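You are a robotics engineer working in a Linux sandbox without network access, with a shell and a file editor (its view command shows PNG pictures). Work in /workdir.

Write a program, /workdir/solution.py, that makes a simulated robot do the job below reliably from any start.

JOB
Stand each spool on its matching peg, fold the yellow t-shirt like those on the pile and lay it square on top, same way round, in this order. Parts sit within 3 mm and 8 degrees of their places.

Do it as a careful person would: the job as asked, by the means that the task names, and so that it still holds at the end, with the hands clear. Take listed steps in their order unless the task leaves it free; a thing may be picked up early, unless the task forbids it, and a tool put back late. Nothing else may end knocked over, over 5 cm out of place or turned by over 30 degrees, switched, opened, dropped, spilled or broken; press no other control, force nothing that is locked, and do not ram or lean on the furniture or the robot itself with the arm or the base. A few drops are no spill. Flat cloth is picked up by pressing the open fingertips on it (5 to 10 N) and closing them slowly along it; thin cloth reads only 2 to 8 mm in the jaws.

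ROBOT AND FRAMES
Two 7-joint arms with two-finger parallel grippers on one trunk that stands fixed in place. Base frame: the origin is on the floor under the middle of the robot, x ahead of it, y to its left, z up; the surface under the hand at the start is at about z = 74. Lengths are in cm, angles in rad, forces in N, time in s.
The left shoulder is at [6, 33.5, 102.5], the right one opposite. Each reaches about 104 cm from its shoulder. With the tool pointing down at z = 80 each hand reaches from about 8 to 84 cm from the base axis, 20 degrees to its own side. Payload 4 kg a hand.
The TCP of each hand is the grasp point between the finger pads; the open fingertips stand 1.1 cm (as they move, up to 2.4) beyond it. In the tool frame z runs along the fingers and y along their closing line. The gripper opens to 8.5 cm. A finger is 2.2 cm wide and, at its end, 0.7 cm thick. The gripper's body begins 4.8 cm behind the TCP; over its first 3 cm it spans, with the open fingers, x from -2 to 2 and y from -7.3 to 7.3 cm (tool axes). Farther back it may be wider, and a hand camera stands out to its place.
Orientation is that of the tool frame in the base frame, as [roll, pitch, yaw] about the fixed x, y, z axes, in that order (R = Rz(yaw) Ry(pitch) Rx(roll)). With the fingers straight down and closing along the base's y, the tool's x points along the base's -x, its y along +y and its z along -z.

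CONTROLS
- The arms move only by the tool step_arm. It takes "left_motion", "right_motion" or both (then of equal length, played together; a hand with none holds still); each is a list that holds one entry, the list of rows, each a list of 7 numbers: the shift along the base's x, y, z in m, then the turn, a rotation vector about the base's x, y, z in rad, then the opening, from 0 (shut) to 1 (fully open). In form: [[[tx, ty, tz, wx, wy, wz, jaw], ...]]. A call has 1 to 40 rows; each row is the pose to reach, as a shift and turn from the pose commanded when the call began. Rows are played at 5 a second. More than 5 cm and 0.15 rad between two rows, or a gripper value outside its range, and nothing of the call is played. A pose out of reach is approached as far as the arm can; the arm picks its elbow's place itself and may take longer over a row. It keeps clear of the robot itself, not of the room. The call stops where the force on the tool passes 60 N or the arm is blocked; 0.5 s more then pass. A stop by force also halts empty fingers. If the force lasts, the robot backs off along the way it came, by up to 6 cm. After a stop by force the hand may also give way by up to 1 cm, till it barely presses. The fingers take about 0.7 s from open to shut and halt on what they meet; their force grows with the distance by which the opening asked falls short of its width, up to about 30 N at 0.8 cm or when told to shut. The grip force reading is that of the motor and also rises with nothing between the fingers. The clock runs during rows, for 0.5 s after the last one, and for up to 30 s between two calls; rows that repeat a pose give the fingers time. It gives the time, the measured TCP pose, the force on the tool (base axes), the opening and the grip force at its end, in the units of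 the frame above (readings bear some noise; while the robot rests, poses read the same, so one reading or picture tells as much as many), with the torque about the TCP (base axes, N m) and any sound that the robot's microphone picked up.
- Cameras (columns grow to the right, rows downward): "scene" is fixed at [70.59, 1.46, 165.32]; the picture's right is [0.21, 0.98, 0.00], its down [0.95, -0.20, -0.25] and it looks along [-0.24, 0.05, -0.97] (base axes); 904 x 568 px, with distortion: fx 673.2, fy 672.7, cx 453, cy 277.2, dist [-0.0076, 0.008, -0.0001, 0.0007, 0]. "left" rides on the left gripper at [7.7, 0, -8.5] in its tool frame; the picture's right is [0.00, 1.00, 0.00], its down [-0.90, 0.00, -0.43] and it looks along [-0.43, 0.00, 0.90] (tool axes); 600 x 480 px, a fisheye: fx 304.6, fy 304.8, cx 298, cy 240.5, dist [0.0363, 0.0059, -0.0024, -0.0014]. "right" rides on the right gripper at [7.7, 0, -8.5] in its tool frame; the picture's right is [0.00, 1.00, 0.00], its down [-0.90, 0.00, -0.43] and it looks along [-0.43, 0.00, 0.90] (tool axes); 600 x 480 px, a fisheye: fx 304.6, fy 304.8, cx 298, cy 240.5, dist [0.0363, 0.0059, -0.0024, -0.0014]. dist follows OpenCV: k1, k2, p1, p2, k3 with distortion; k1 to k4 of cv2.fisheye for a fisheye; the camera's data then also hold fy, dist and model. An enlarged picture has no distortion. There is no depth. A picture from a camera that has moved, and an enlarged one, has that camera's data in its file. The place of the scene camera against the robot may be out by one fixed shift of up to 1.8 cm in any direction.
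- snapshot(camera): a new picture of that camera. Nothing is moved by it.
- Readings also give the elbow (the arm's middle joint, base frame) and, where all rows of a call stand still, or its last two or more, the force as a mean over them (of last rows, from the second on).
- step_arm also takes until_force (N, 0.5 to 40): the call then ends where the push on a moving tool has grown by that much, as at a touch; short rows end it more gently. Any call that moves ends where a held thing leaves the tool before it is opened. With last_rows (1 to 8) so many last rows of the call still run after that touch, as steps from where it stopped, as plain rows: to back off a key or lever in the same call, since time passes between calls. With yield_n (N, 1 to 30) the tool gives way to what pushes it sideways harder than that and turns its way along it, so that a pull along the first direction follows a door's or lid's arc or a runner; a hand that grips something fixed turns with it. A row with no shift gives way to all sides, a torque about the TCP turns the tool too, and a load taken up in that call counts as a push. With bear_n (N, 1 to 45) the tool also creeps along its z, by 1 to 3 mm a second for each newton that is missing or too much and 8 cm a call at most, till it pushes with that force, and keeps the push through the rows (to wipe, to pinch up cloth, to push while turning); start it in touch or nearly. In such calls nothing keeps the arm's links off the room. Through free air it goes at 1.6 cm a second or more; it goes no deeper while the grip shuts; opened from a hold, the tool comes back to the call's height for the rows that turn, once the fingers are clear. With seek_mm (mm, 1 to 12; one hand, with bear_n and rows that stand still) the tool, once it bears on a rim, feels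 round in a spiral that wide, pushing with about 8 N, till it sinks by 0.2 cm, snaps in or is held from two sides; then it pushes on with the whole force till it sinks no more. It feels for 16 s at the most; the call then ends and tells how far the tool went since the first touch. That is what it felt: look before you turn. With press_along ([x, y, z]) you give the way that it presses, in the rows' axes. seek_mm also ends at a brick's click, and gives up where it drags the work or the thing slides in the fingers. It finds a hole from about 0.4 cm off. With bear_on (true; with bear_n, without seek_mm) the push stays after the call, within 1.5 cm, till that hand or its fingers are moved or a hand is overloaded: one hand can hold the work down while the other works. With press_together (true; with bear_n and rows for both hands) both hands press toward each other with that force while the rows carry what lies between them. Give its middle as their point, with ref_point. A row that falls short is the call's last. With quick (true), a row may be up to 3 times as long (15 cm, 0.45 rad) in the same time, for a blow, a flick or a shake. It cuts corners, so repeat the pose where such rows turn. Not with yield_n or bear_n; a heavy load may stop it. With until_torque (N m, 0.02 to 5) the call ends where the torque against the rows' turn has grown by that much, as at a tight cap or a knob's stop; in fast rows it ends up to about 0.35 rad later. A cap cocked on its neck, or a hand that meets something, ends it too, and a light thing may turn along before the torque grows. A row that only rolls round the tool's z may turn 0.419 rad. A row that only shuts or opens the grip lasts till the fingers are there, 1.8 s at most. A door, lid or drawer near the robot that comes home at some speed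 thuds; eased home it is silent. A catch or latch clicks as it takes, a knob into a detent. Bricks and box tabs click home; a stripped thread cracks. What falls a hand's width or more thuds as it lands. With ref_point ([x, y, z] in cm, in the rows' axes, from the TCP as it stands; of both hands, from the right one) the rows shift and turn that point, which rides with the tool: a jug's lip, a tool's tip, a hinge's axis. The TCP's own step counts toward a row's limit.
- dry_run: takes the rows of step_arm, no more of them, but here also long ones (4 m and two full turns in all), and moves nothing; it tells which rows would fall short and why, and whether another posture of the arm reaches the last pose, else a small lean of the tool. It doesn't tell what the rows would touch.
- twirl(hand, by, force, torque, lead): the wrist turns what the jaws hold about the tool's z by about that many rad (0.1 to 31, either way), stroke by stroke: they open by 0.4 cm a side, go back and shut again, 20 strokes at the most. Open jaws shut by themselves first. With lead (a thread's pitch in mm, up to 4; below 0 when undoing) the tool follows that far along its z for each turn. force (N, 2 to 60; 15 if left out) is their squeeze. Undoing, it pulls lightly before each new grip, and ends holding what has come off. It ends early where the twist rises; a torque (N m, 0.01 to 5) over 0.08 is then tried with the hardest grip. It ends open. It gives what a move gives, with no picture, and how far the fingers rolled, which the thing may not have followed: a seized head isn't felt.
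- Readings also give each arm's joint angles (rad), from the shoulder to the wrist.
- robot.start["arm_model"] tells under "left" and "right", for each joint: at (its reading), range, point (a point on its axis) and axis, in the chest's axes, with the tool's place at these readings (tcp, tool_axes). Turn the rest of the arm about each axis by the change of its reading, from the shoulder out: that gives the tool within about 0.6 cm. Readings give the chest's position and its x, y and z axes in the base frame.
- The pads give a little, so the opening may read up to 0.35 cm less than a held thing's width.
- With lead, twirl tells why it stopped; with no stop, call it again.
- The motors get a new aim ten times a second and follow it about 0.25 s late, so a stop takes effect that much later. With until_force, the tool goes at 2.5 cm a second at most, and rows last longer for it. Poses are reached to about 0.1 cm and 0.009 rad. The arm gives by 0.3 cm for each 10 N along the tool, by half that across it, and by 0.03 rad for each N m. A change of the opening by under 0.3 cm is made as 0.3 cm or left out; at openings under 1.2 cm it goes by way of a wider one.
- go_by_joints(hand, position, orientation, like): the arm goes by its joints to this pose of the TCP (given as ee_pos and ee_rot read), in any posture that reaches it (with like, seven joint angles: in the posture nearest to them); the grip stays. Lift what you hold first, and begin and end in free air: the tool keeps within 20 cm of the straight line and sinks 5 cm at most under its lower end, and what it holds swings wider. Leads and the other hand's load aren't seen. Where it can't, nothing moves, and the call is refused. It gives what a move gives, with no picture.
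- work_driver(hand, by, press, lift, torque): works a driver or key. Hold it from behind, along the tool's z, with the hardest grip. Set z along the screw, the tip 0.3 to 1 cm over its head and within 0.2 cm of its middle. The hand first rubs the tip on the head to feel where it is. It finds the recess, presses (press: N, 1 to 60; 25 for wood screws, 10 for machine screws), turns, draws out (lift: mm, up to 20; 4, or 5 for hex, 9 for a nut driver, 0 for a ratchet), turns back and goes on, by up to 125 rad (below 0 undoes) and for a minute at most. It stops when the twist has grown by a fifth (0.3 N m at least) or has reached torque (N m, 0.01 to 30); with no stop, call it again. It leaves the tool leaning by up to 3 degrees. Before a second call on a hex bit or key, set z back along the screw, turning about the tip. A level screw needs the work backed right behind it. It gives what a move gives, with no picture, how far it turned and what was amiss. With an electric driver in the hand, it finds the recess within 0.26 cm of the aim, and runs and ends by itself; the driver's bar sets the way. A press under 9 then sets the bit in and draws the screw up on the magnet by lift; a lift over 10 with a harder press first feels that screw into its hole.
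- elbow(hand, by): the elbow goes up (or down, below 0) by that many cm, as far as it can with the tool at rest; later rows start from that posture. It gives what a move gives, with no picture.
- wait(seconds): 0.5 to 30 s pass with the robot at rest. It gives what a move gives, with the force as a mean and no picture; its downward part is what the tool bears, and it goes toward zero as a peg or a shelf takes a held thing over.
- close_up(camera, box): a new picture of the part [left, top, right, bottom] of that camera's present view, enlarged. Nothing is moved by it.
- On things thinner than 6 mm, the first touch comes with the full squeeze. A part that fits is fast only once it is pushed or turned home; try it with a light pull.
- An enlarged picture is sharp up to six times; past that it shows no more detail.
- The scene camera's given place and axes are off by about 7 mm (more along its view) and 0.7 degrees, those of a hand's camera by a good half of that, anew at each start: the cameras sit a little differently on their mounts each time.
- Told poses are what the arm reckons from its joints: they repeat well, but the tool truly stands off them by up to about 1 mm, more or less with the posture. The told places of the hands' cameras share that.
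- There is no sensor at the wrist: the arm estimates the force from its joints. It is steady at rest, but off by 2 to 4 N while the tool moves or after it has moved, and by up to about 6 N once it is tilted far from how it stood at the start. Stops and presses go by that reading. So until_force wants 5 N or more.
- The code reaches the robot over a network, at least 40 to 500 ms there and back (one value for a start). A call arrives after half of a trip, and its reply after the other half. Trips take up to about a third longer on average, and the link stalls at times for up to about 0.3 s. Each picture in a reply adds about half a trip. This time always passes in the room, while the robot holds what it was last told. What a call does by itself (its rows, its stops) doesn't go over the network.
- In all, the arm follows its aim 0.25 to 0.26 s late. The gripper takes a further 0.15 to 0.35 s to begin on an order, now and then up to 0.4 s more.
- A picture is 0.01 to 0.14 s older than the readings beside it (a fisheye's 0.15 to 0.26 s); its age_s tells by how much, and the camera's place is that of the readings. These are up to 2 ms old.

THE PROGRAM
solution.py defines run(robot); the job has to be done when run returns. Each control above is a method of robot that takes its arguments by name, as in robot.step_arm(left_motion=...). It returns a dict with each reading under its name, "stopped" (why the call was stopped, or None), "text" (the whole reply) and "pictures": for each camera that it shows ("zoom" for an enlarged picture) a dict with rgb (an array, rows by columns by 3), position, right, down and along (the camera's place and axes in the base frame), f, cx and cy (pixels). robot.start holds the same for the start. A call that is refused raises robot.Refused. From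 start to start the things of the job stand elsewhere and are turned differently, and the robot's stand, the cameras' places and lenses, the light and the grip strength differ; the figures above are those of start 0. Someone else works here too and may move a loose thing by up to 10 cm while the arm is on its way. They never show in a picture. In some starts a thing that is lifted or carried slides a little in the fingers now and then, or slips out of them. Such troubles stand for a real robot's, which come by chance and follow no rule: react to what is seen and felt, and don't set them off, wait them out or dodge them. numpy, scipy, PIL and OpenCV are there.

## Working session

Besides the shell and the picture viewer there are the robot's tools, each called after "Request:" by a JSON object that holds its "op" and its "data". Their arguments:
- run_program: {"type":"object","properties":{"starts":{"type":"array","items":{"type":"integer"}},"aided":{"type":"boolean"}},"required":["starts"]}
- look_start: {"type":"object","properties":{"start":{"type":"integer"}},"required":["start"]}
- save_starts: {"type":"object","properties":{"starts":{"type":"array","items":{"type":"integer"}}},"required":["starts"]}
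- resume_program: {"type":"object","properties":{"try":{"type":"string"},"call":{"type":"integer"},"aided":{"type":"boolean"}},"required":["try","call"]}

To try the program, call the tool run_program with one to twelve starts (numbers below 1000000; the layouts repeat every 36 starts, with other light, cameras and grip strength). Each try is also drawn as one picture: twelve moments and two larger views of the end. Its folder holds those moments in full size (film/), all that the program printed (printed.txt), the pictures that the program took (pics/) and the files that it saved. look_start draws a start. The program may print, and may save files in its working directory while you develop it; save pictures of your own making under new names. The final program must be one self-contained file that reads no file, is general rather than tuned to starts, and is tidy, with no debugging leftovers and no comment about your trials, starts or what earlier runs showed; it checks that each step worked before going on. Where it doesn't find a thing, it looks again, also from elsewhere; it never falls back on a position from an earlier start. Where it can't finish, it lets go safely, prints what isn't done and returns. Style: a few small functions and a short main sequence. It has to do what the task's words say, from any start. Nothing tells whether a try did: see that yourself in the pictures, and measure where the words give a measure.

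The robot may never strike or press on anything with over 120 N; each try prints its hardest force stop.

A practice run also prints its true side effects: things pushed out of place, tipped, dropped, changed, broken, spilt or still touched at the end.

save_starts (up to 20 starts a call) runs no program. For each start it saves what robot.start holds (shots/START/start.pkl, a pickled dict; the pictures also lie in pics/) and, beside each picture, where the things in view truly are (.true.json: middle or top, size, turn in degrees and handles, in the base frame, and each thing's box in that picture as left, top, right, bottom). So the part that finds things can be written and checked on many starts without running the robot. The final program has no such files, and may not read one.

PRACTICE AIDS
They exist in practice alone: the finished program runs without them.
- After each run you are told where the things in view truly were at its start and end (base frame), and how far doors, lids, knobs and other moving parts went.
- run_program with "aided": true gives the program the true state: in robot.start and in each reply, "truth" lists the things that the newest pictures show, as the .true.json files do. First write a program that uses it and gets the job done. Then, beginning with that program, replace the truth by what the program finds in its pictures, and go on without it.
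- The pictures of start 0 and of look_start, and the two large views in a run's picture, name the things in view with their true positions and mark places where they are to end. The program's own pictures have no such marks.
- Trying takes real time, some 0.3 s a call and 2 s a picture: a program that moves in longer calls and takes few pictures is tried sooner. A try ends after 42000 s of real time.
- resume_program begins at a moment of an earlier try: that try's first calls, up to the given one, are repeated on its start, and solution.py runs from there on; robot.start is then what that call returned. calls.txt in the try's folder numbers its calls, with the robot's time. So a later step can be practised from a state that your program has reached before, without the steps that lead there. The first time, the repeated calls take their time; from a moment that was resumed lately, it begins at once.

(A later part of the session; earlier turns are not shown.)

View /workdir/dev/o.jpg

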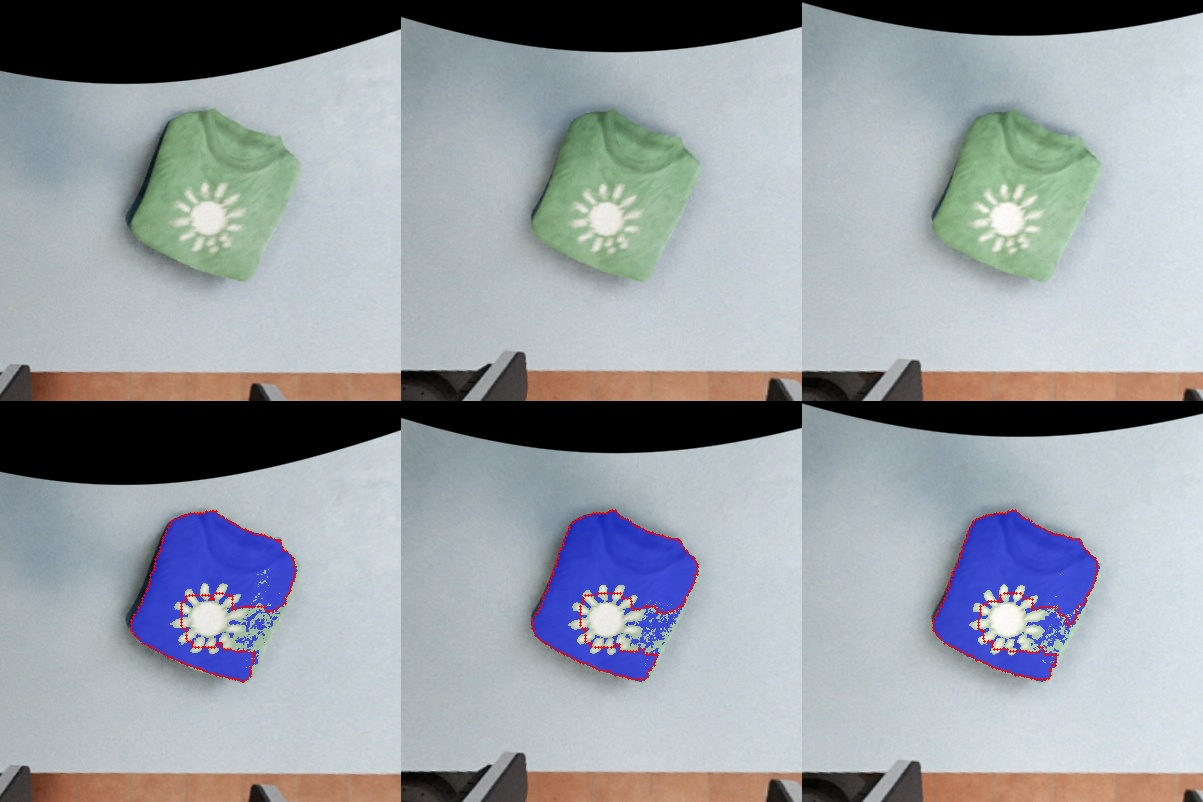

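```bash
cd /workdir; cat src/d_cloth_vision.py; cat dev/t27.py; cat dev/t29.py; cat dev/final.sh; md5sum solution.py
```

```text
# ---------------------------------------------------------------- finding the shirts

YELLOW = (28, 64), (0.32, 1.0)
GREEN = (70, 160), (0.16, 0.8)
PILE_TOP = TABLE + 4.1
FOLD = 9.3              # from the shirt's middle line to a side fold
FOLDED_LENGTH = 19.6

# Half of the open shirt's edge: along it from its middle toward the collar, and across.
HALF_SHIRT = np.array([(-20, 0), (-20, 15), (3.5, 15), (2.3, 18.5), (10.6, 23.3), (17.3, 9), (19.7, 5), (18.5, 0)])


class Place(namedtuple("Place", "centre angle")):
    """Where a shirt lies; the angle is the way that its collar points."""

    def at(self, along, across=0.0):
        return self.centre + along * heading(self.angle) + across * heading(self.angle + np.pi / 2)

    def within(self, spots):
        return (spots - self.centre) @ heading(self.angle + np.array([0, np.pi / 2]))


def off_by(place, goal):
    """How far the corners of a shirt are from where they belong."""
    return np.linalg.norm(place.centre - goal.centre) + 10 * abs(nearest(place.angle - goal.angle, 0))


def shirt_edge(left=np.inf, right=np.inf):
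    """The shirt's edge with its sides folded in so far from its middle line."""
    halves = [np.minimum(HALF_SHIRT, (np.inf, fold)) for fold in (left, right)]
    return np.vstack([halves[0], halves[1][-2:0:-1] * (1, -1)])


def box_edge(length, width):
    return np.array([(-1, -1), (-1, 1), (1, 1), (1, -1)]) * (length / 2, width / 2)


PACKET = box_edge(FOLDED_LENGTH - 0.6, 17.3)


def find_outline(view, near, z, colour):
    """The spots round the largest patch of a colour near a place, or None."""
    spots = grid(near, 50, 5)
    mask = cv2.morphologyEx(tinted(view.colours(spots, z), *colour).astype(np.uint8), cv2.MORPH_OPEN, np.ones((3, 3)))
    count, labels = cv2.connectedComponents(mask)
    areas = np.bincount(labels[np.linalg.norm(spots - near, axis=-1) < 24], minlength=count + 1)[1:] / 25
    if areas.max() < 130:
        return None
    patch = cv2.morphologyEx(np.uint8(labels == areas.argmax() + 1), cv2.MORPH_CLOSE, np.ones((7, 7)))
    contours, _ = cv2.findContours(patch, cv2.RETR_EXTERNAL, cv2.CHAIN_APPROX_NONE)
    columns, rows = max(contours, key=len)[::2, 0].T
    return spots[rows, columns]


def middle_of(corners):
    moments = cv2.moments(np.float32(corners))
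    return np.array([moments["m10"], moments["m01"]]) / moments["m00"]


def fit_edge(outline, edge, angles):
    """The place at which an edge best covers an outline, and how far they still differ."""
    def errors(fit):
        return off_edge(Place(fit[:2], fit[2]).within(outline), edge)

    starts = [[*Place(middle_of(outline), angle).at(*-middle_of(edge)), angle] for angle in angles]
    best = min((least_squares(errors, start, loss="soft_l1", f_scale=0.5, x_scale=[1, 1, 0.05]) for start in starts),
               key=lambda fit: fit.cost)
    return Place(best.x[:2], best.x[2]), np.percentile(errors(best.x), 99)


def sight_cloth(arms, near, z, colour, height):
    """A view of a shirt and its outline; looks again from elsewhere while it doesn't show."""
    for shift in ((-12, 0), (-18, 14), (-14, -16), (0, 0)):
        view = arms.look("right", slanted("right", pose(near + shift, height, -np.pi), 0.3))
        outline = find_outline(view, near + shift + (12, 0), z, colour)
        if outline is not None:
            return view, outline
    raise Failure("a shirt can't be found")


def see_folded(arms, near, z, colour, edge, showing=0.5):
    """The place of a folded shirt, which has to be square and show so much of its print, opposite the collar."""
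    for height in (22, 25, 28):
        view, outline = sight_cloth(arms, near, z, colour, z + height)
        middle = middle_of(outline)
        spots = grid(middle, 8, 5)
        white = ring_mean(view.colours(spots, z)[..., 2], 0, 1.8, 5) * (np.linalg.norm(spots - middle, axis=-1) < 6)
        sun = peaks(white, spots, 0, 20)[0]
        hidden = tinted(view.colours(circles(sun, [0.5, 1, 1.5], np.arange(16) * np.pi / 8), z), *colour).mean()
        place, misfit = fit_edge(outline, edge, [bearing(middle - sun)])
        DEBUG("folded", place.centre, np.degrees(place.angle), "misfit", misfit, "print", place.within(sun), hidden, "extent", place.within(outline).min(0), place.within(outline).max(0)); truths(place)
        if misfit < 3 and hidden < 1 - showing and np.linalg.norm(place.centre - near) < 6:
            return place
        near = place.centre
    raise Failure("a shirt doesn't lie neatly folded")


def see_pile(arms, near):
    return see_folded(arms, near, PILE_TOP - 0.8, GREEN, box_edge(18.5, 17))


def see_packet(arms, near):
    """The place of the folded yellow shirt on the table."""
    return see_folded(arms, near, TABLE + 2, YELLOW, PACKET)


def hem_shift(arms, expected):
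    """How far along and across the middle of the hem lies from where it is expected; 0 if it is hidden."""
    steps = np.arange(-130, 131) / 10
    spots = expected.at(steps[:, None, None], steps[:, None])
    cloth = tinted(arms.look("right").colours(spots, TABLE + 1), *YELLOW)
    along = steps[cloth[:, np.abs(steps) < 8].mean(1) > 0.4].max(initial=-13)
    across = steps[cloth[np.abs(steps - along + 2.5) <= 1.5].any(0)]
    return (along, across.mean()) if abs(along) < 4 and 15 < len(across) / 10 < 21 else (0, 0)


def see_shirt(arms, expected):
    """How many folds the yellow shirt has, and its place."""
    _, outline = sight_cloth(arms, expected.centre, TABLE + 0.6, YELLOW, 106)
    edges = shirt_edge(), shirt_edge(FOLD), shirt_edge(FOLD, FOLD), PACKET
    fits = [fit_edge(outline, edge, [expected.angle]) for edge in edges]
    folds = int(np.argmin([misfit for _, misfit in fits]))
    DEBUG("shirt", folds, fits[folds][0].centre, np.degrees(fits[folds][0].angle), [m for _, m in fits], "extent", fits[folds][0].within(outline).min(0), fits[folds][0].within(outline).max(0)); truths(fits[folds][0])
    if fits[folds][1] > 5:
        raise Failure("the shirt lies crumpled")
    return folds, fits[folds][0]
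import sys,glob
from dev.cam import load
exec(open("/workdir/solution.py").read())
NEW=(28,64),(0.32,1.0); D=[]; G=[]; Hs=[]
for d in sorted(sum([glob.glob("/workdir/data/"+p+"_*") for p in "041 052 054 060 063 064".split()],[])):
    F=sorted(glob.glob(d+"/*_right.png"))[5:]
    for f in F:
        v=View(load(f),np.zeros(6)); near=v.spot(np.array([298.,150.]),76)
        if abs(v.axes[0][1])<0.8: continue
        a,b=find_outline(v,near,76,YELLOW),find_outline(v,near,76,NEW)
        if (a is None)!=(b is None): print("differs",f[-28:],a is None)
        if a is not None and b is not None:
            D.append((cv2.contourArea(np.float32(b))-cv2.contourArea(np.float32(a)),np.linalg.norm(middle_of(a)-middle_of(b)),off_edge(b,a).max(),f[-28:]))
            if f==F[-1]:
                m=middle_of(b); s=grid(m,8,5); w=ring_mean(v.colours(s,76)[...,2],0,1.8,5)*(np.linalg.norm(s-m,axis=-1)<6); sun=peaks(w,s,0,20)[0]
                ring=v.colours(circles(sun,[.5,1,1.5],np.arange(16)*np.pi/8),76); Hs.append((tinted(ring,*NEW).mean(),cv2.cvtColor(ring,cv2.COLOR_RGB2HSV)[...,1].max(),f[-28:]))
        g=find_outline(v,near,77.3,GREEN)
        if g is not None and np.linalg.norm(middle_of(g)-near)<9 and cv2.contourArea(np.float32(g))>250:
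            p,mis=fit_edge(g,box_edge(18.5,17),[0.1]); st=np.arange(-70,70)/10
            h=cv2.cvtColor(v.colours(p.at(st[:,None,None],st[:,None]),77.3),cv2.COLOR_RGB2HSV); k=np.hypot(st[:,None]+2.5,st)>5.5
            G.append((mis,*np.percentile(h[...,1][k],[1,50]),*np.percentile(h[...,0][k],[1,99]),f[-28:]))
print(len(D),"area",np.percentile([x[0] for x in D],[0,50,95,100]).round(1),"centre shift",np.percentile([x[1] for x in D],[50,95,100]).round(2))
for x in sorted(D,key=lambda x:-x[2])[:10]: print("%.1f %.2f %.1f %s"%x)
print("sun",sorted(Hs)[-3:], np.percentile([h[1] for h in Hs],[50,90]).round(2))
A=np.array([g[:-1] for g in G]); print(len(G),"green misfit, sat1, sat50, hue1, hue99\n min",A.min(0).round(2),"\n max",A.max(0).round(2))
for g in sorted(G,key=lambda g:g[1])[:4]+sorted(G)[-3:]: print("%.1f %.2f %.2f %.0f %.0f %s"%g)
import sys,glob
from dev.cam import load
exec(open("/workdir/solution.py").read())
ims=[]
F=sorted(glob.glob("/workdir/data/065_start2031/*_right.png"))
for f in F[-3:]:
    v=View(load(f),np.zeros(6)); near=np.array([66.,-66.]); z=77.3
    s=grid(near,25,8); c=v.colours(s,z); m=tinted(c,*GREEN); o=find_outline(v,near,z,GREEN); h=cv2.cvtColor(c,cv2.COLOR_RGB2HSV)
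    mid=middle_of(o); g=grid(mid,8,5); w=ring_mean(v.colours(g,z)[...,2],0,1.8,5)*(np.linalg.norm(g-mid,axis=-1)<6); sun=peaks(w,g,0,20)[0]
    hid=tinted(v.colours(circles(sun,[.5,1,1.5],np.arange(16)*np.pi/8),z),*GREEN).mean(); p,mis=fit_edge(o,box_edge(18.5,17),[bearing(mid-sun)])
    print(p,mis,hid,"shirt",np.percentile(h[np.linalg.norm(s-(69,-69),axis=-1)<3],[5,50,95],axis=0).round(2).tolist(),"table",np.percentile(h[m&(np.linalg.norm(s-(66.6,-68),axis=-1)>14)],[5,50,95],axis=0).round(2).tolist() if (m&(np.linalg.norm(s-(66.6,-68),axis=-1)>14)).any() else None)
    im=np.uint8(c)[...,::-1].copy(); im2=im.copy(); im2[m]=(im2[m]*0.4+np.array([150,0,0])).astype(np.uint8)
    for p in np.round((o-s[0,0])*8).astype(int): cv2.circle(im2,(int(p[1]),int(p[0])),1,(0,0,255),-1)
    ims.append(np.vstack([im[::-1,::-1],im2[::-1,::-1]]))
cv2.imwrite("/workdir/dev/o.jpg",np.hstack(ims))
#!/bin/bash
cd /workdir; cat src/[a-y]_*.py | grep -v '^ *DEBUG(' > solution.py
python3 -c "import ast;ast.parse(open('solution.py').read())"; grep -n 'DEBUG\|truth\|open(' solution.py; awk 'length>120{print FILENAME": "FNR": "length}' solution.py; wc -l solution.py; python3 -m pyflakes solution.py 2>&1 | head
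def628049e1c0c540bcb66ee00b94f0e  solution.py
```

```bash
cd /workdir; cat src/e_cloth.py src/f_main.py
```

```text
# ---------------------------------------------------------------- folding

PINCH = TABLE - 0.17    # where open fingertips press on flat cloth hard enough to gather it
CLEAR = 86.0


def holds_cloth(arms, hands):
    return all(0.135 < arms.width(hand) < 1.3 for hand in hands)


def draw_back(arms):
    """Takes the hands up and apart, the one that reaches farther first, and the left one out of the way."""
    for hand in sorted(HANDS, key=lambda hand: -arms.aim[hand][0]):
        here = arms.aim[hand]
        arms.go({hand: [slanted(hand, moved(here, by, z=z)) for by, z in (((0, 0), 83), ((-3, 14 * SIDE[hand]), 90))]})
    arms.travel({"left": parked("left")}, 92)


def press(arms, poses):
    if not arms.travel({hand: moved(p, up=5) for hand, p in poses.items()}, CLEAR):
        raise Failure("the hands can't get to the shirt")
    arms.go({hand: [moved(p, up=1.5), moved(p, up=0.6), p, p] for hand, p in poses.items()}, step=3, pressing=True)


def pinch(arms, grips, inward):
    """Presses open fingertips on cloth and closes them; the finger on the inward side stands still."""
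    press(arms, grips)
    paths = {}
    for hand, p in grips.items():
        shares = [*np.linspace(0, 1 - 1.2 / p[WIDTH], 9)[1:], 1, 1]
        paths[hand] = [moved(p, inward * share * (p[WIDTH] - 0.4) / 2, 0.15 * share, width=(1 - share) * p[WIDTH])
                       for share in shares]
    arms.play(paths, pressing=True)
    DEBUG("pinch", [arms.width(h) for h in grips], [arms.push(h) for h in grips], [arms.aim[h][LEAN] for h in grips])
    return holds_cloth(arms, grips)


def scoop(arms, grips, inward, length, width):
    """Slides the lower fingers of tilted hands against an edge of cloth while the upper ones close on top of it."""
    def closing(p, share):
        sin, cos, half = abs(np.sin(p[TILT])), np.cos(p[TILT]), (1 - share) * width / 2
        short = shortening(2 * half)
        by = (share - 1) * length + half * cos + short * sin
        return touching(moved(p, by * inward, half * sin - short * cos + 0.1 * (share == 1), width=2 * half))

    press(arms, {hand: closing(p, 0) for hand, p in grips.items()})
    shares = [*np.linspace(0.1, 0.8, 8), 1, 1]
    arms.play({hand: [closing(p, share) for share in shares] for hand, p in grips.items()}, pressing=True)
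    DEBUG("scoop", [arms.width(h) for h in grips], [arms.push(h) for h in grips], [arms.aim[h][LEAN] for h in grips], [arms.aim[h][TILT] for h in grips])
    return holds_cloth(arms, grips)


def release(arms, hands, onward, width):
    """Opens the jaws and strokes them off the cloth."""
    rise = {hand: width / 2 * abs(np.sin(arms.aim[hand][TILT])) for hand in hands}
    arms.play({hand: [moved(arms.aim[hand], up=rise[hand], width=width)] for hand in hands})
    arms.go({hand: [slanted(hand, moved(arms.aim[hand], share * onward, up)) for share, up in ((1, 0), (1.1, 5))]
             for hand in hands}, step=1.5)


def swing(arms, ways, trial):
    """Carries pinched cloth through poses, unless a hand loses it within the first few: then it is laid back."""
    if arms.go({hand: poses[:trial] for hand, poses in ways.items()}, step=3) and holds_cloth(arms, ways):
        arms.go({hand: poses[trial:] for hand, poses in ways.items()}, step=3)
        return True
    DEBUG("SWING LOST", [arms.width(h) for h in ways], arms.reading["stopped"])
    arms.go({hand: poses[trial - 2::-1] for hand, poses in ways.items()}, step=3)
    return False


def fold_side(arms, shirt, side, misses):
    """Pinches the hem and the sleeve of one side and swings them over the fold line."""
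    inward, width = -side * heading(shirt.angle + np.pi / 2), 4.4
    grips, ways, lean = {}, {}, 0.0
    sleeve = "right", 10.3, 19.6, FOLD + 0.3 * (1 + side), 1.65 - 0.25 * side, 0.3
    for hand, along, across, fold, rest, usual in (sleeve, ("left", -17, 11.9, FOLD, 1.3, 0.5)):
        radius, arc = across + 0.2 - fold, np.linspace(0, np.pi, 13)
        slack = 1 - 0.1 * np.abs(np.sin(2 * arc))
        spots = [across + width / 2, *(fold + radius * slack * np.cos(arc)), fold - radius - 5]
        rises = 0.4 + (rest - 0.4) * arc / np.pi + (radius - 0.3) * slack * np.sin(arc)
        heights = [PINCH - 0.08 * misses, *(TABLE + rises), 80]
        poses = [pose(shirt.at(along, side * spot), z, shirt.angle + np.pi * SIDE[hand], 0, 0.04 * side, 0)
                 for spot, z in zip(spots, heights)]
        lean = least_angle(hand, poses + [moved(poses[0], up=5)], "lean", max(lean, usual), 0.85)
        poses = [touching(moved(p, lean=lean)) for p in poses]
        grips[hand], ways[hand] = moved(poses[0], width=width), poses[2:-1]
    if pinch(arms, grips, inward) and swing(arms, ways, 3):
        release(arms, HANDS, 5 * inward, 2)
    else:
        release(arms, HANDS, -4 * inward, width)
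    draw_back(arms)


def steer_shirt(arms, shirt, goal, thickness):
    """Presses on both halves of the shirt, slides it to a goal and turns it there."""
    def on(centre, angle):
        return {hand: touching(slanted(hand, pose(Place(centre, angle).at(along), z, angle + yaw, width=0), 0.35))
                for hand, along, z, yaw in (("left", -10.5, TABLE + 0.1, 1.5 * np.pi),
                                            ("right", 10.5, TABLE + thickness, -0.5 * np.pi))}

    press(arms, on(*shirt))
    way = [on(centre, shirt.angle) for centre in np.linspace(shirt.centre, goal.centre, 4)[1:]]
    beyond = goal.angle + 0.035 * (goal.angle - shirt.angle)    # turning back straightens the trailing ends
    angles = np.linspace(shirt.angle, beyond, 2 + int(abs(beyond - shirt.angle) / 0.11))[1:]
    way += [on(goal.centre, angle) for angle in (*angles, beyond, goal.angle)]
    arms.go({hand: [poses[hand] for poses in way] for hand in HANDS}, step=2.5, pressing=True)
    reached = Place((arms.aim["left"][:2] + arms.aim["right"][:2]) / 2, arms.aim["right"][YAW] + np.pi / 2)
    DEBUG("steered", reached.centre, np.degrees(reached.angle), [arms.push(h) for h in HANDS])
    draw_back(arms)
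    return reached


def fold_collar(arms, shirt, misses):
    """Takes the shoulders, draws the shirt toward the robot and rolls them over onto the hem.

    The hands keep so low that the sleeves have no room to fall open.
    """
    def holds(hand, place, along, up, tilt, spread=0.0):
        side = SIDE[hand]
        spot = place.at(along, (7.25 + spread) * side - 0.15)
        return pose(spot, TABLE + up, place.angle + 1.5 * np.pi * side, -0.25, tilt * side, 0)

    def ways(place, *stations):
        return {hand: [slanted(hand, holds(hand, place, *station)) for station in stations] for hand in HANDS}

    top = Place(shirt.at(19.1), shirt.angle + np.pi)
    onward = heading(top.angle)
    grips = {hand: holds(hand, top, 4.2 + 0.3 * misses, -0.2 - 0.06 * misses, 0.12) for hand in HANDS}
    first_half = ways(top, (2, 1.2, 0.5), (-1.5, 2.5, 0.5), (-9, 3, 0.5), (-15.5, 4, 0.5),
                      (-13, 7.5, 0.4), (-8, 10, 0.3), (0, 11, 0.1), (4, 11.2, 0))
    if scoop(arms, grips, onward, 4.7 + 0.3 * misses, 4.7 + 0.3 * misses) and swing(arms, first_half, 2):
        along, across = hem_shift(arms, Place(top.at(20.4), top.angle))
        DEBUG("hem", along, across, [arms.width(h) for h in HANDS]); truths(top)
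        top = Place(top.at(1.6 * along), top.angle + across / 18)
        arms.go(ways(top, (8, 11.2, 0, 0.2), (12.2, 10.8, 0, 0.4), (16.2, 7, 0, 0.6), (18.7, 2.6, 0, 0.7)), step=3)
        release(arms, HANDS, 5 * onward, 2.5)
        shirt = Place(top.at(11.5), top.angle)
    else:
        release(arms, HANDS, -5 * onward, 3.5)
    draw_back(arms)
    return shirt


def fold_shirt(arms, near, room):
    """Folds the sides in, turns the shirt round and folds it in half; room is how far left it may reach."""
    folds, shirt = see_shirt(arms, Place(near, 0.0))
    folds, shirt = see_shirt(arms, shirt)
    middle = np.array([shirt.centre[0], min(room - 23.5, -5)])
    tries = [0, 0, 0]
    for _ in range(14):
        if folds == 1 and shirt.centre[1] < middle[1] - 3 and shirt.centre[1] < -17.5:
            shirt = steer_shirt(arms, shirt, Place(middle, 0.0), 0.25)
        elif folds == 2 and off_by(shirt, Place(middle, -np.pi)) > 3:
            shirt = steer_shirt(arms, shirt, Place(middle, -np.pi), 0.45)
        elif folds == 2:
            shirt = fold_collar(arms, shirt, tries[2])
            tries[2] += 1
        else:
            fold_side(arms, shirt, (1, -1)[folds], tries[folds])
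            tries[folds] += 1
        folds, shirt = see_shirt(arms, shirt)
        if folds == 3:
            return see_packet(arms, shirt.centre)
        if tries[folds] > 3:
            break
    raise Failure("the shirt isn't folded")


# ---------------------------------------------------------------- laying the shirt on the pile

GAP = 8.5               # room for the hand between the pile and the shirt that waits beyond its collar
SCOOP_TILT = 0.55


def slide_packet(arms, places, z):
    """Presses the open right hand on the folded shirt and slides it from the first place through the others."""
    twist = easy_yaw("right", places[-1].centre) - places[-1].angle
    poses = [pose(place.at(-2.5), z, place.angle + twist) for place in places]
    lean = least_angle("right", poses + [moved(poses[-1], up=5)], "lean", 0.45, 0.85)
    poses = [touching(moved(p, up=1.25 * (1 - np.cos(lean)), lean=lean)) for p in poses]
    press(arms, {"right": poses[0]})
    arms.go({"right": poses[1:]}, step=3, pressing=True)
    DEBUG("slid", lean, arms.push("right"))
    arms.go({"right": [moved(arms.aim["right"], up=6)]})


def stage_packet(arms, packet, pile):
    """Slides the folded shirt round the pile until it lies in line with it, beyond its collar."""
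    for _ in range(5):
        goal = Place(pile.at(FOLDED_LENGTH + GAP), pile.angle)
        if off_by(packet, goal) < 2:
            return packet, pile
        detour = [Place(pile.at(FOLDED_LENGTH + 3, 20), pile.angle)] if goal.within(packet.centre)[1] > 20 else []
        slide_packet(arms, [packet, *detour, goal], TABLE - 0.2)
        pile = see_pile(arms, pile.centre)
        packet = see_packet(arms, goal.centre)
    raise Failure("the folded shirt can't be brought to the pile")


def take_packet(arms, packet):
    """Takes the folded shirt by the middle of its folded edge."""
    grip = pose(packet.at(2.9 - FOLDED_LENGTH / 2), TABLE + 0.05, packet.angle - np.pi / 2, 0, SCOOP_TILT, 0)
    outward = -0.35 * np.cos(bearing(grip[:2] - SHOULDER["right"][:2]) - grip[YAW])
    grip = slanted("right", moved(grip, lean=least_angle("right", [moved(grip, up=1)], "lean", 0, outward)))
    return scoop(arms, {"right": grip}, heading(packet.angle), 3.7, 6)


def draw_onto(arms, pile):
    """Draws the held shirt up over the pile's collar onto the pile; a last push back straightens its folded edge.

    The hand keeps its lean, as a change would swing the collar, and keeps a little to the side that offsets it.
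    """
    lean = arms.aim["right"][LEAN]
    way = [(19.5, 5, SCOOP_TILT), (15.7, 9, SCOOP_TILT), (9.5, 12.5, SCOOP_TILT), (3, 14, SCOOP_TILT),
           (-0.9, 14.5, SCOOP_TILT), (-4.7, 11, SCOOP_TILT), (-7.1, 7.5, 0.5), (-7.8, 5.4, 0.5), (-6.2, 5.2, 0.5)]
    poses = [pose(pile.at(along, np.interp(along, (-7, -1), (0, 3.2 * lean - 0.2))), TABLE + up,
                  pile.angle - np.pi / 2, lean, tilt, 0) for along, up, tilt in way]
    arms.go({"right": [slanted("right", p) for p in poses]}, step=2.3)
    DEBUG("drawn", arms.width("right"), arms.push("right"))


def withdraw(arms, back):
    here = moved(arms.aim["right"], up=0.5, width=2.5)
    arms.play({"right": [here]})
    away = [moved(here, 4 * back, 0.3), moved(here, 4.5 * back, 6, tilt=0.3)]
    arms.go({"right": [slanted("right", p) for p in away]}, step=2)


def smooth(arms, packet):
    """Sets the fingers on both flanks of the ridge that carrying leaves along the shirt, and spreads them a little."""
    for along in (-4.5, 1.5):
        p = pose(packet.at(along), PILE_TOP + 1.6, packet.angle - np.pi)
        p = touching(moved(p, lean=least_angle("right", [moved(p, up=1)], "lean", 0.1, 0.8)))
        spread = [moved(p, up=-shortening(width), width=width) for width in np.linspace(6.5, OPEN, 4)]
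        press(arms, {"right": spread[0]})
        arms.play({"right": spread[1:] + spread[-1:]}, pressing=True)
        DEBUG("spread", arms.push("right"), p[LEAN], p[TILT])
        arms.go({"right": [slanted("right", moved(arms.aim["right"], up=5))]})


def stack_shirt(arms, packet, pile):
    for _ in range(3):
        packet, pile = stage_packet(arms, packet, pile)
        if take_packet(arms, packet):
            draw_onto(arms, pile)
            withdraw(arms, -heading(pile.angle))
            smooth(arms, pile)
            break
        withdraw(arms, np.zeros(2))
        packet = see_packet(arms, packet.centre)
    packet = see_folded(arms, pile.centre, PILE_TOP + 2, YELLOW, PACKET, showing=0.85)
    DEBUG("FINAL", pile.within(packet.centre), np.degrees(packet.angle - pile.angle))
    if off_by(packet, pile) > 2.5:
        raise Failure("the shirt isn't square on the pile")


# ---------------------------------------------------------------- the job

SHIRT_AREA = np.array([68.0, -20.0])    # where to begin looking for the open shirt
PILE_AREA = np.array([64.0, -56.0])     # and for the pile


def get_ready(arms):
    """Brings the arms into their working postures and calibrates both cameras; returns views of the spools."""
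    for hand in HANDS:
        arms.home(hand)
    calibrate(arms, "right", SPOOL_AREA - (4, 12))
    arms.travel({"right": parked("right")}, 92)
    return calibrate(arms, "left", SPOOL_AREA)


def clear_hands(arms):
    """Lets go of anything held where it is, and parks both arms."""
    for hand in HANDS:
        with suppress(arms.robot.Refused):
            arms.play({hand: [moved(arms.aim[hand], width=max(arms.aim[hand][WIDTH], 4.6))]})
            arms.travel({hand: parked(hand)}, 92)


def run(robot):
    arms = Arms(robot)
    to_do = ["standing the spools on their pegs", "folding the yellow shirt", "laying it on the pile"]
    try:
        pegs = stand_spools(arms, get_ready(arms))
        DEBUG("SPOOLS DONE", arms.reading["clock"], arms.mount["left"] * 100, arms.mount["right"] * 100)
        to_do.pop(0)
        arms.travel({"left": parked("left")}, 92)
        packet = fold_shirt(arms, SHIRT_AREA, pegs[:, 1].min() - 2.6)
        to_do.pop(0)
        stack_shirt(arms, packet, see_pile(arms, PILE_AREA))
        print("Done: the spools are on their pegs and the folded shirt is on the pile.")
    except (Failure, robot.Refused) as reason:
        print(f"Not done: {', '.join(to_do)}; {reason}.")
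    clear_hands(arms)
```

```bash
cd /workdir; cat src/b_vision.py; ls data | awk -F_ '{print $1}' | sort | uniq -c | tr '\n' ' '; ls shots | wc -l; dev/py dev/t29.py
```

```text
# ---------------------------------------------------------------- seeing

class View:
    """A hand camera's picture; mount is how far the camera is shifted and turned on the hand."""

    def __init__(self, picture, mount):
        told = np.array([picture["right"], picture["down"], picture["along"]])
        self.picture = picture
        self.place = picture["position"] + mount[:3] @ told
        self.axes = Rotation.from_rotvec(mount[3:]).as_matrix() @ told
        self.focus = np.array([picture["f"], picture["fy"]])
        self.middle = np.array([picture["cx"], picture["cy"]])

    def bend(self, angle):
        return angle * np.polyval([*self.picture["dist"][::-1], 1], angle ** 2)

    def pixels(self, points):
        ray = (points - self.place) @ self.axes.T
        aside = np.linalg.norm(ray[..., :2], axis=-1, keepdims=True) + 1e-9
        angle = np.minimum(np.arctan2(aside, ray[..., 2:]), 1.4)
        return self.middle + self.focus * ray[..., :2] / aside * self.bend(angle)

    def spot(self, pixel, z):
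        """Where the ray through a pixel comes to a height."""
        offset = (pixel - self.middle) / self.focus
        angles = np.linspace(0, 1.4, 300)
        angle = np.interp(np.linalg.norm(offset), self.bend(angles), angles)
        ray = np.append(np.sin(angle) * heading(bearing(offset)), np.cos(angle)) @ self.axes
        return (self.place + ray * (z - self.place[2]) / ray[2])[:2]

    def colours(self, spots, z):
        """The colours seen at a grid of x, y spots at a height; black outside the picture."""
        heights = np.broadcast_to(z, spots.shape[:2])[..., None]
        pixels = self.pixels(np.concatenate([spots, heights], -1)).astype(np.float32)
        return cv2.remap(self.picture["rgb"], pixels, None, cv2.INTER_LINEAR).astype(np.float32)


def grid(centre, reach, scale):
    """A square of x, y spots round a centre, with so many to the cm."""
    steps = np.arange(-int(reach * scale), int(reach * scale) + 1) / scale
    return np.asarray(centre)[:2] + np.stack(np.meshgrid(steps, steps, indexing="ij"), -1)


def circles(centre, radii, angles):
    return centre + np.multiply.outer(radii, heading(angles).T)


def off_edge(spots, edge):
    """How far each spot is from a closed line of corners."""
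    sides = np.roll(edge, -1, axis=0) - edge
    offsets = spots[:, None] - edge
    share = np.clip((offsets * sides).sum(-1) / ((sides ** 2).sum(-1) + 1e-9), 0, 1)
    return np.linalg.norm(offsets - share[..., None] * sides, axis=-1).min(1)


def tinted(colours, hues, saturations):
    hue, saturation, value = cv2.split(cv2.cvtColor(colours, cv2.COLOR_RGB2HSV))
    return (((hue - hues[0]) % 360 < (hues[1] - hues[0]) % 360) & (value > 25)
            & (saturation >= saturations[0]) & (saturation <= saturations[1]))


def tint(colours):
    """Hue and saturation as a point in the colour circle."""
    hue, saturation, _ = cv2.split(cv2.cvtColor(colours, cv2.COLOR_RGB2HSV))
    return saturation[..., None] * np.stack([np.cos(np.radians(hue)), np.sin(np.radians(hue))], -1)


def typical_tint(samples):
    """The tint of most of the samples, leaving out black ones: fingers, or off the picture."""
    colours = np.concatenate([sample.reshape(-1, 1, 3) for sample in samples])
    lit = colours.max(-1) >= min(30, colours.max())
    return np.median(tint(colours)[lit], axis=0)


def ring_mean(image, inner, outer, scale):
    """The mean of an image over a ring round each of its pixels."""
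    distance = np.linalg.norm(grid((0, 0), outer, scale), axis=-1)
    ring = ((distance >= inner) & (distance <= outer)).astype(np.float32)
    return cv2.filter2D(image.astype(np.float32), -1, ring / ring.sum())


def peaks(score, spots, least, apart):
    """The spots where a score is highest, the best first."""
    score, found = score.copy(), []
    while score.max() > least:
        found.append(spots[np.unravel_index(score.argmax(), score.shape)])
        score[np.linalg.norm(spots - found[-1], axis=-1) < apart] = least
    return found


def best_match(spots, layers, weights, reach, angles):
    """The score, middle and angle at which a pattern best fits some layers of a grid.

    weights(along, across) gives the pattern, one array for each layer.
    """
    offsets, best = grid((0, 0), reach, 1 / (spots[1, 0, 0] - spots[0, 0, 0])), (-np.inf, None, None)
    for angle in angles:
        kernels = weights(*(np.abs(offsets @ heading(angle + turn)) for turn in (0, np.pi / 2)))
        score = sum(cv2.filter2D(np.float32(layer), -1, kernel) for layer, kernel in zip(layers, kernels))
        if score.max() > best[0]:
            best = score.max(), spots[np.unravel_index(score.argmax(), score.shape)], angle
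    return best


def mean_over(region):
    return region / region.sum()
     12 025       6 026       2 027       3 028       6 030       4 031       1 032       1 033       1 034       1 035       1 036       1 037       1 038       1 039       1 040      12 041       1 042       1 043       1 044       1 045       1 046       1 047       1 048       1 049       1 050       1 051      12 052       1 053      12 054       1 055       1 056       1 057       1 058       1 059      12 060       1 061       1 062      12 063      12 064      12 065 36
Place(centre=array([ 67.23955112, -67.61786199]), angle=np.float64(-0.40157854045383495)) 8.205826022110108 0.0 shirt [[78.75, 0.08, 152.0], [113.85, 0.22, 172.0], [118.42, 0.24, 213.0]] table None
Place(centre=array([ 67.18560138, -67.61384313]), angle=np.float64(-0.400730803407463)) 8.042154429073456 0.0 shirt [[86.32, 0.1, 146.0], [115.38, 0.22, 172.0], [121.56, 0.25, 208.0]] table [[72.0, 0.19, 27.0], [72.0, 0.19, 27.0], [72.0, 0.19, 27.0]]
Place(centre=array([ 67.27945811, -67.41986774]), angle=np.float64(-0.4331778280987531)) 8.006416501257918 0.0 shirt [[86.21, 0.1, 159.0], [115.38, 0.22, 182.0], [121.42, 0.25, 220.2]] table None
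```

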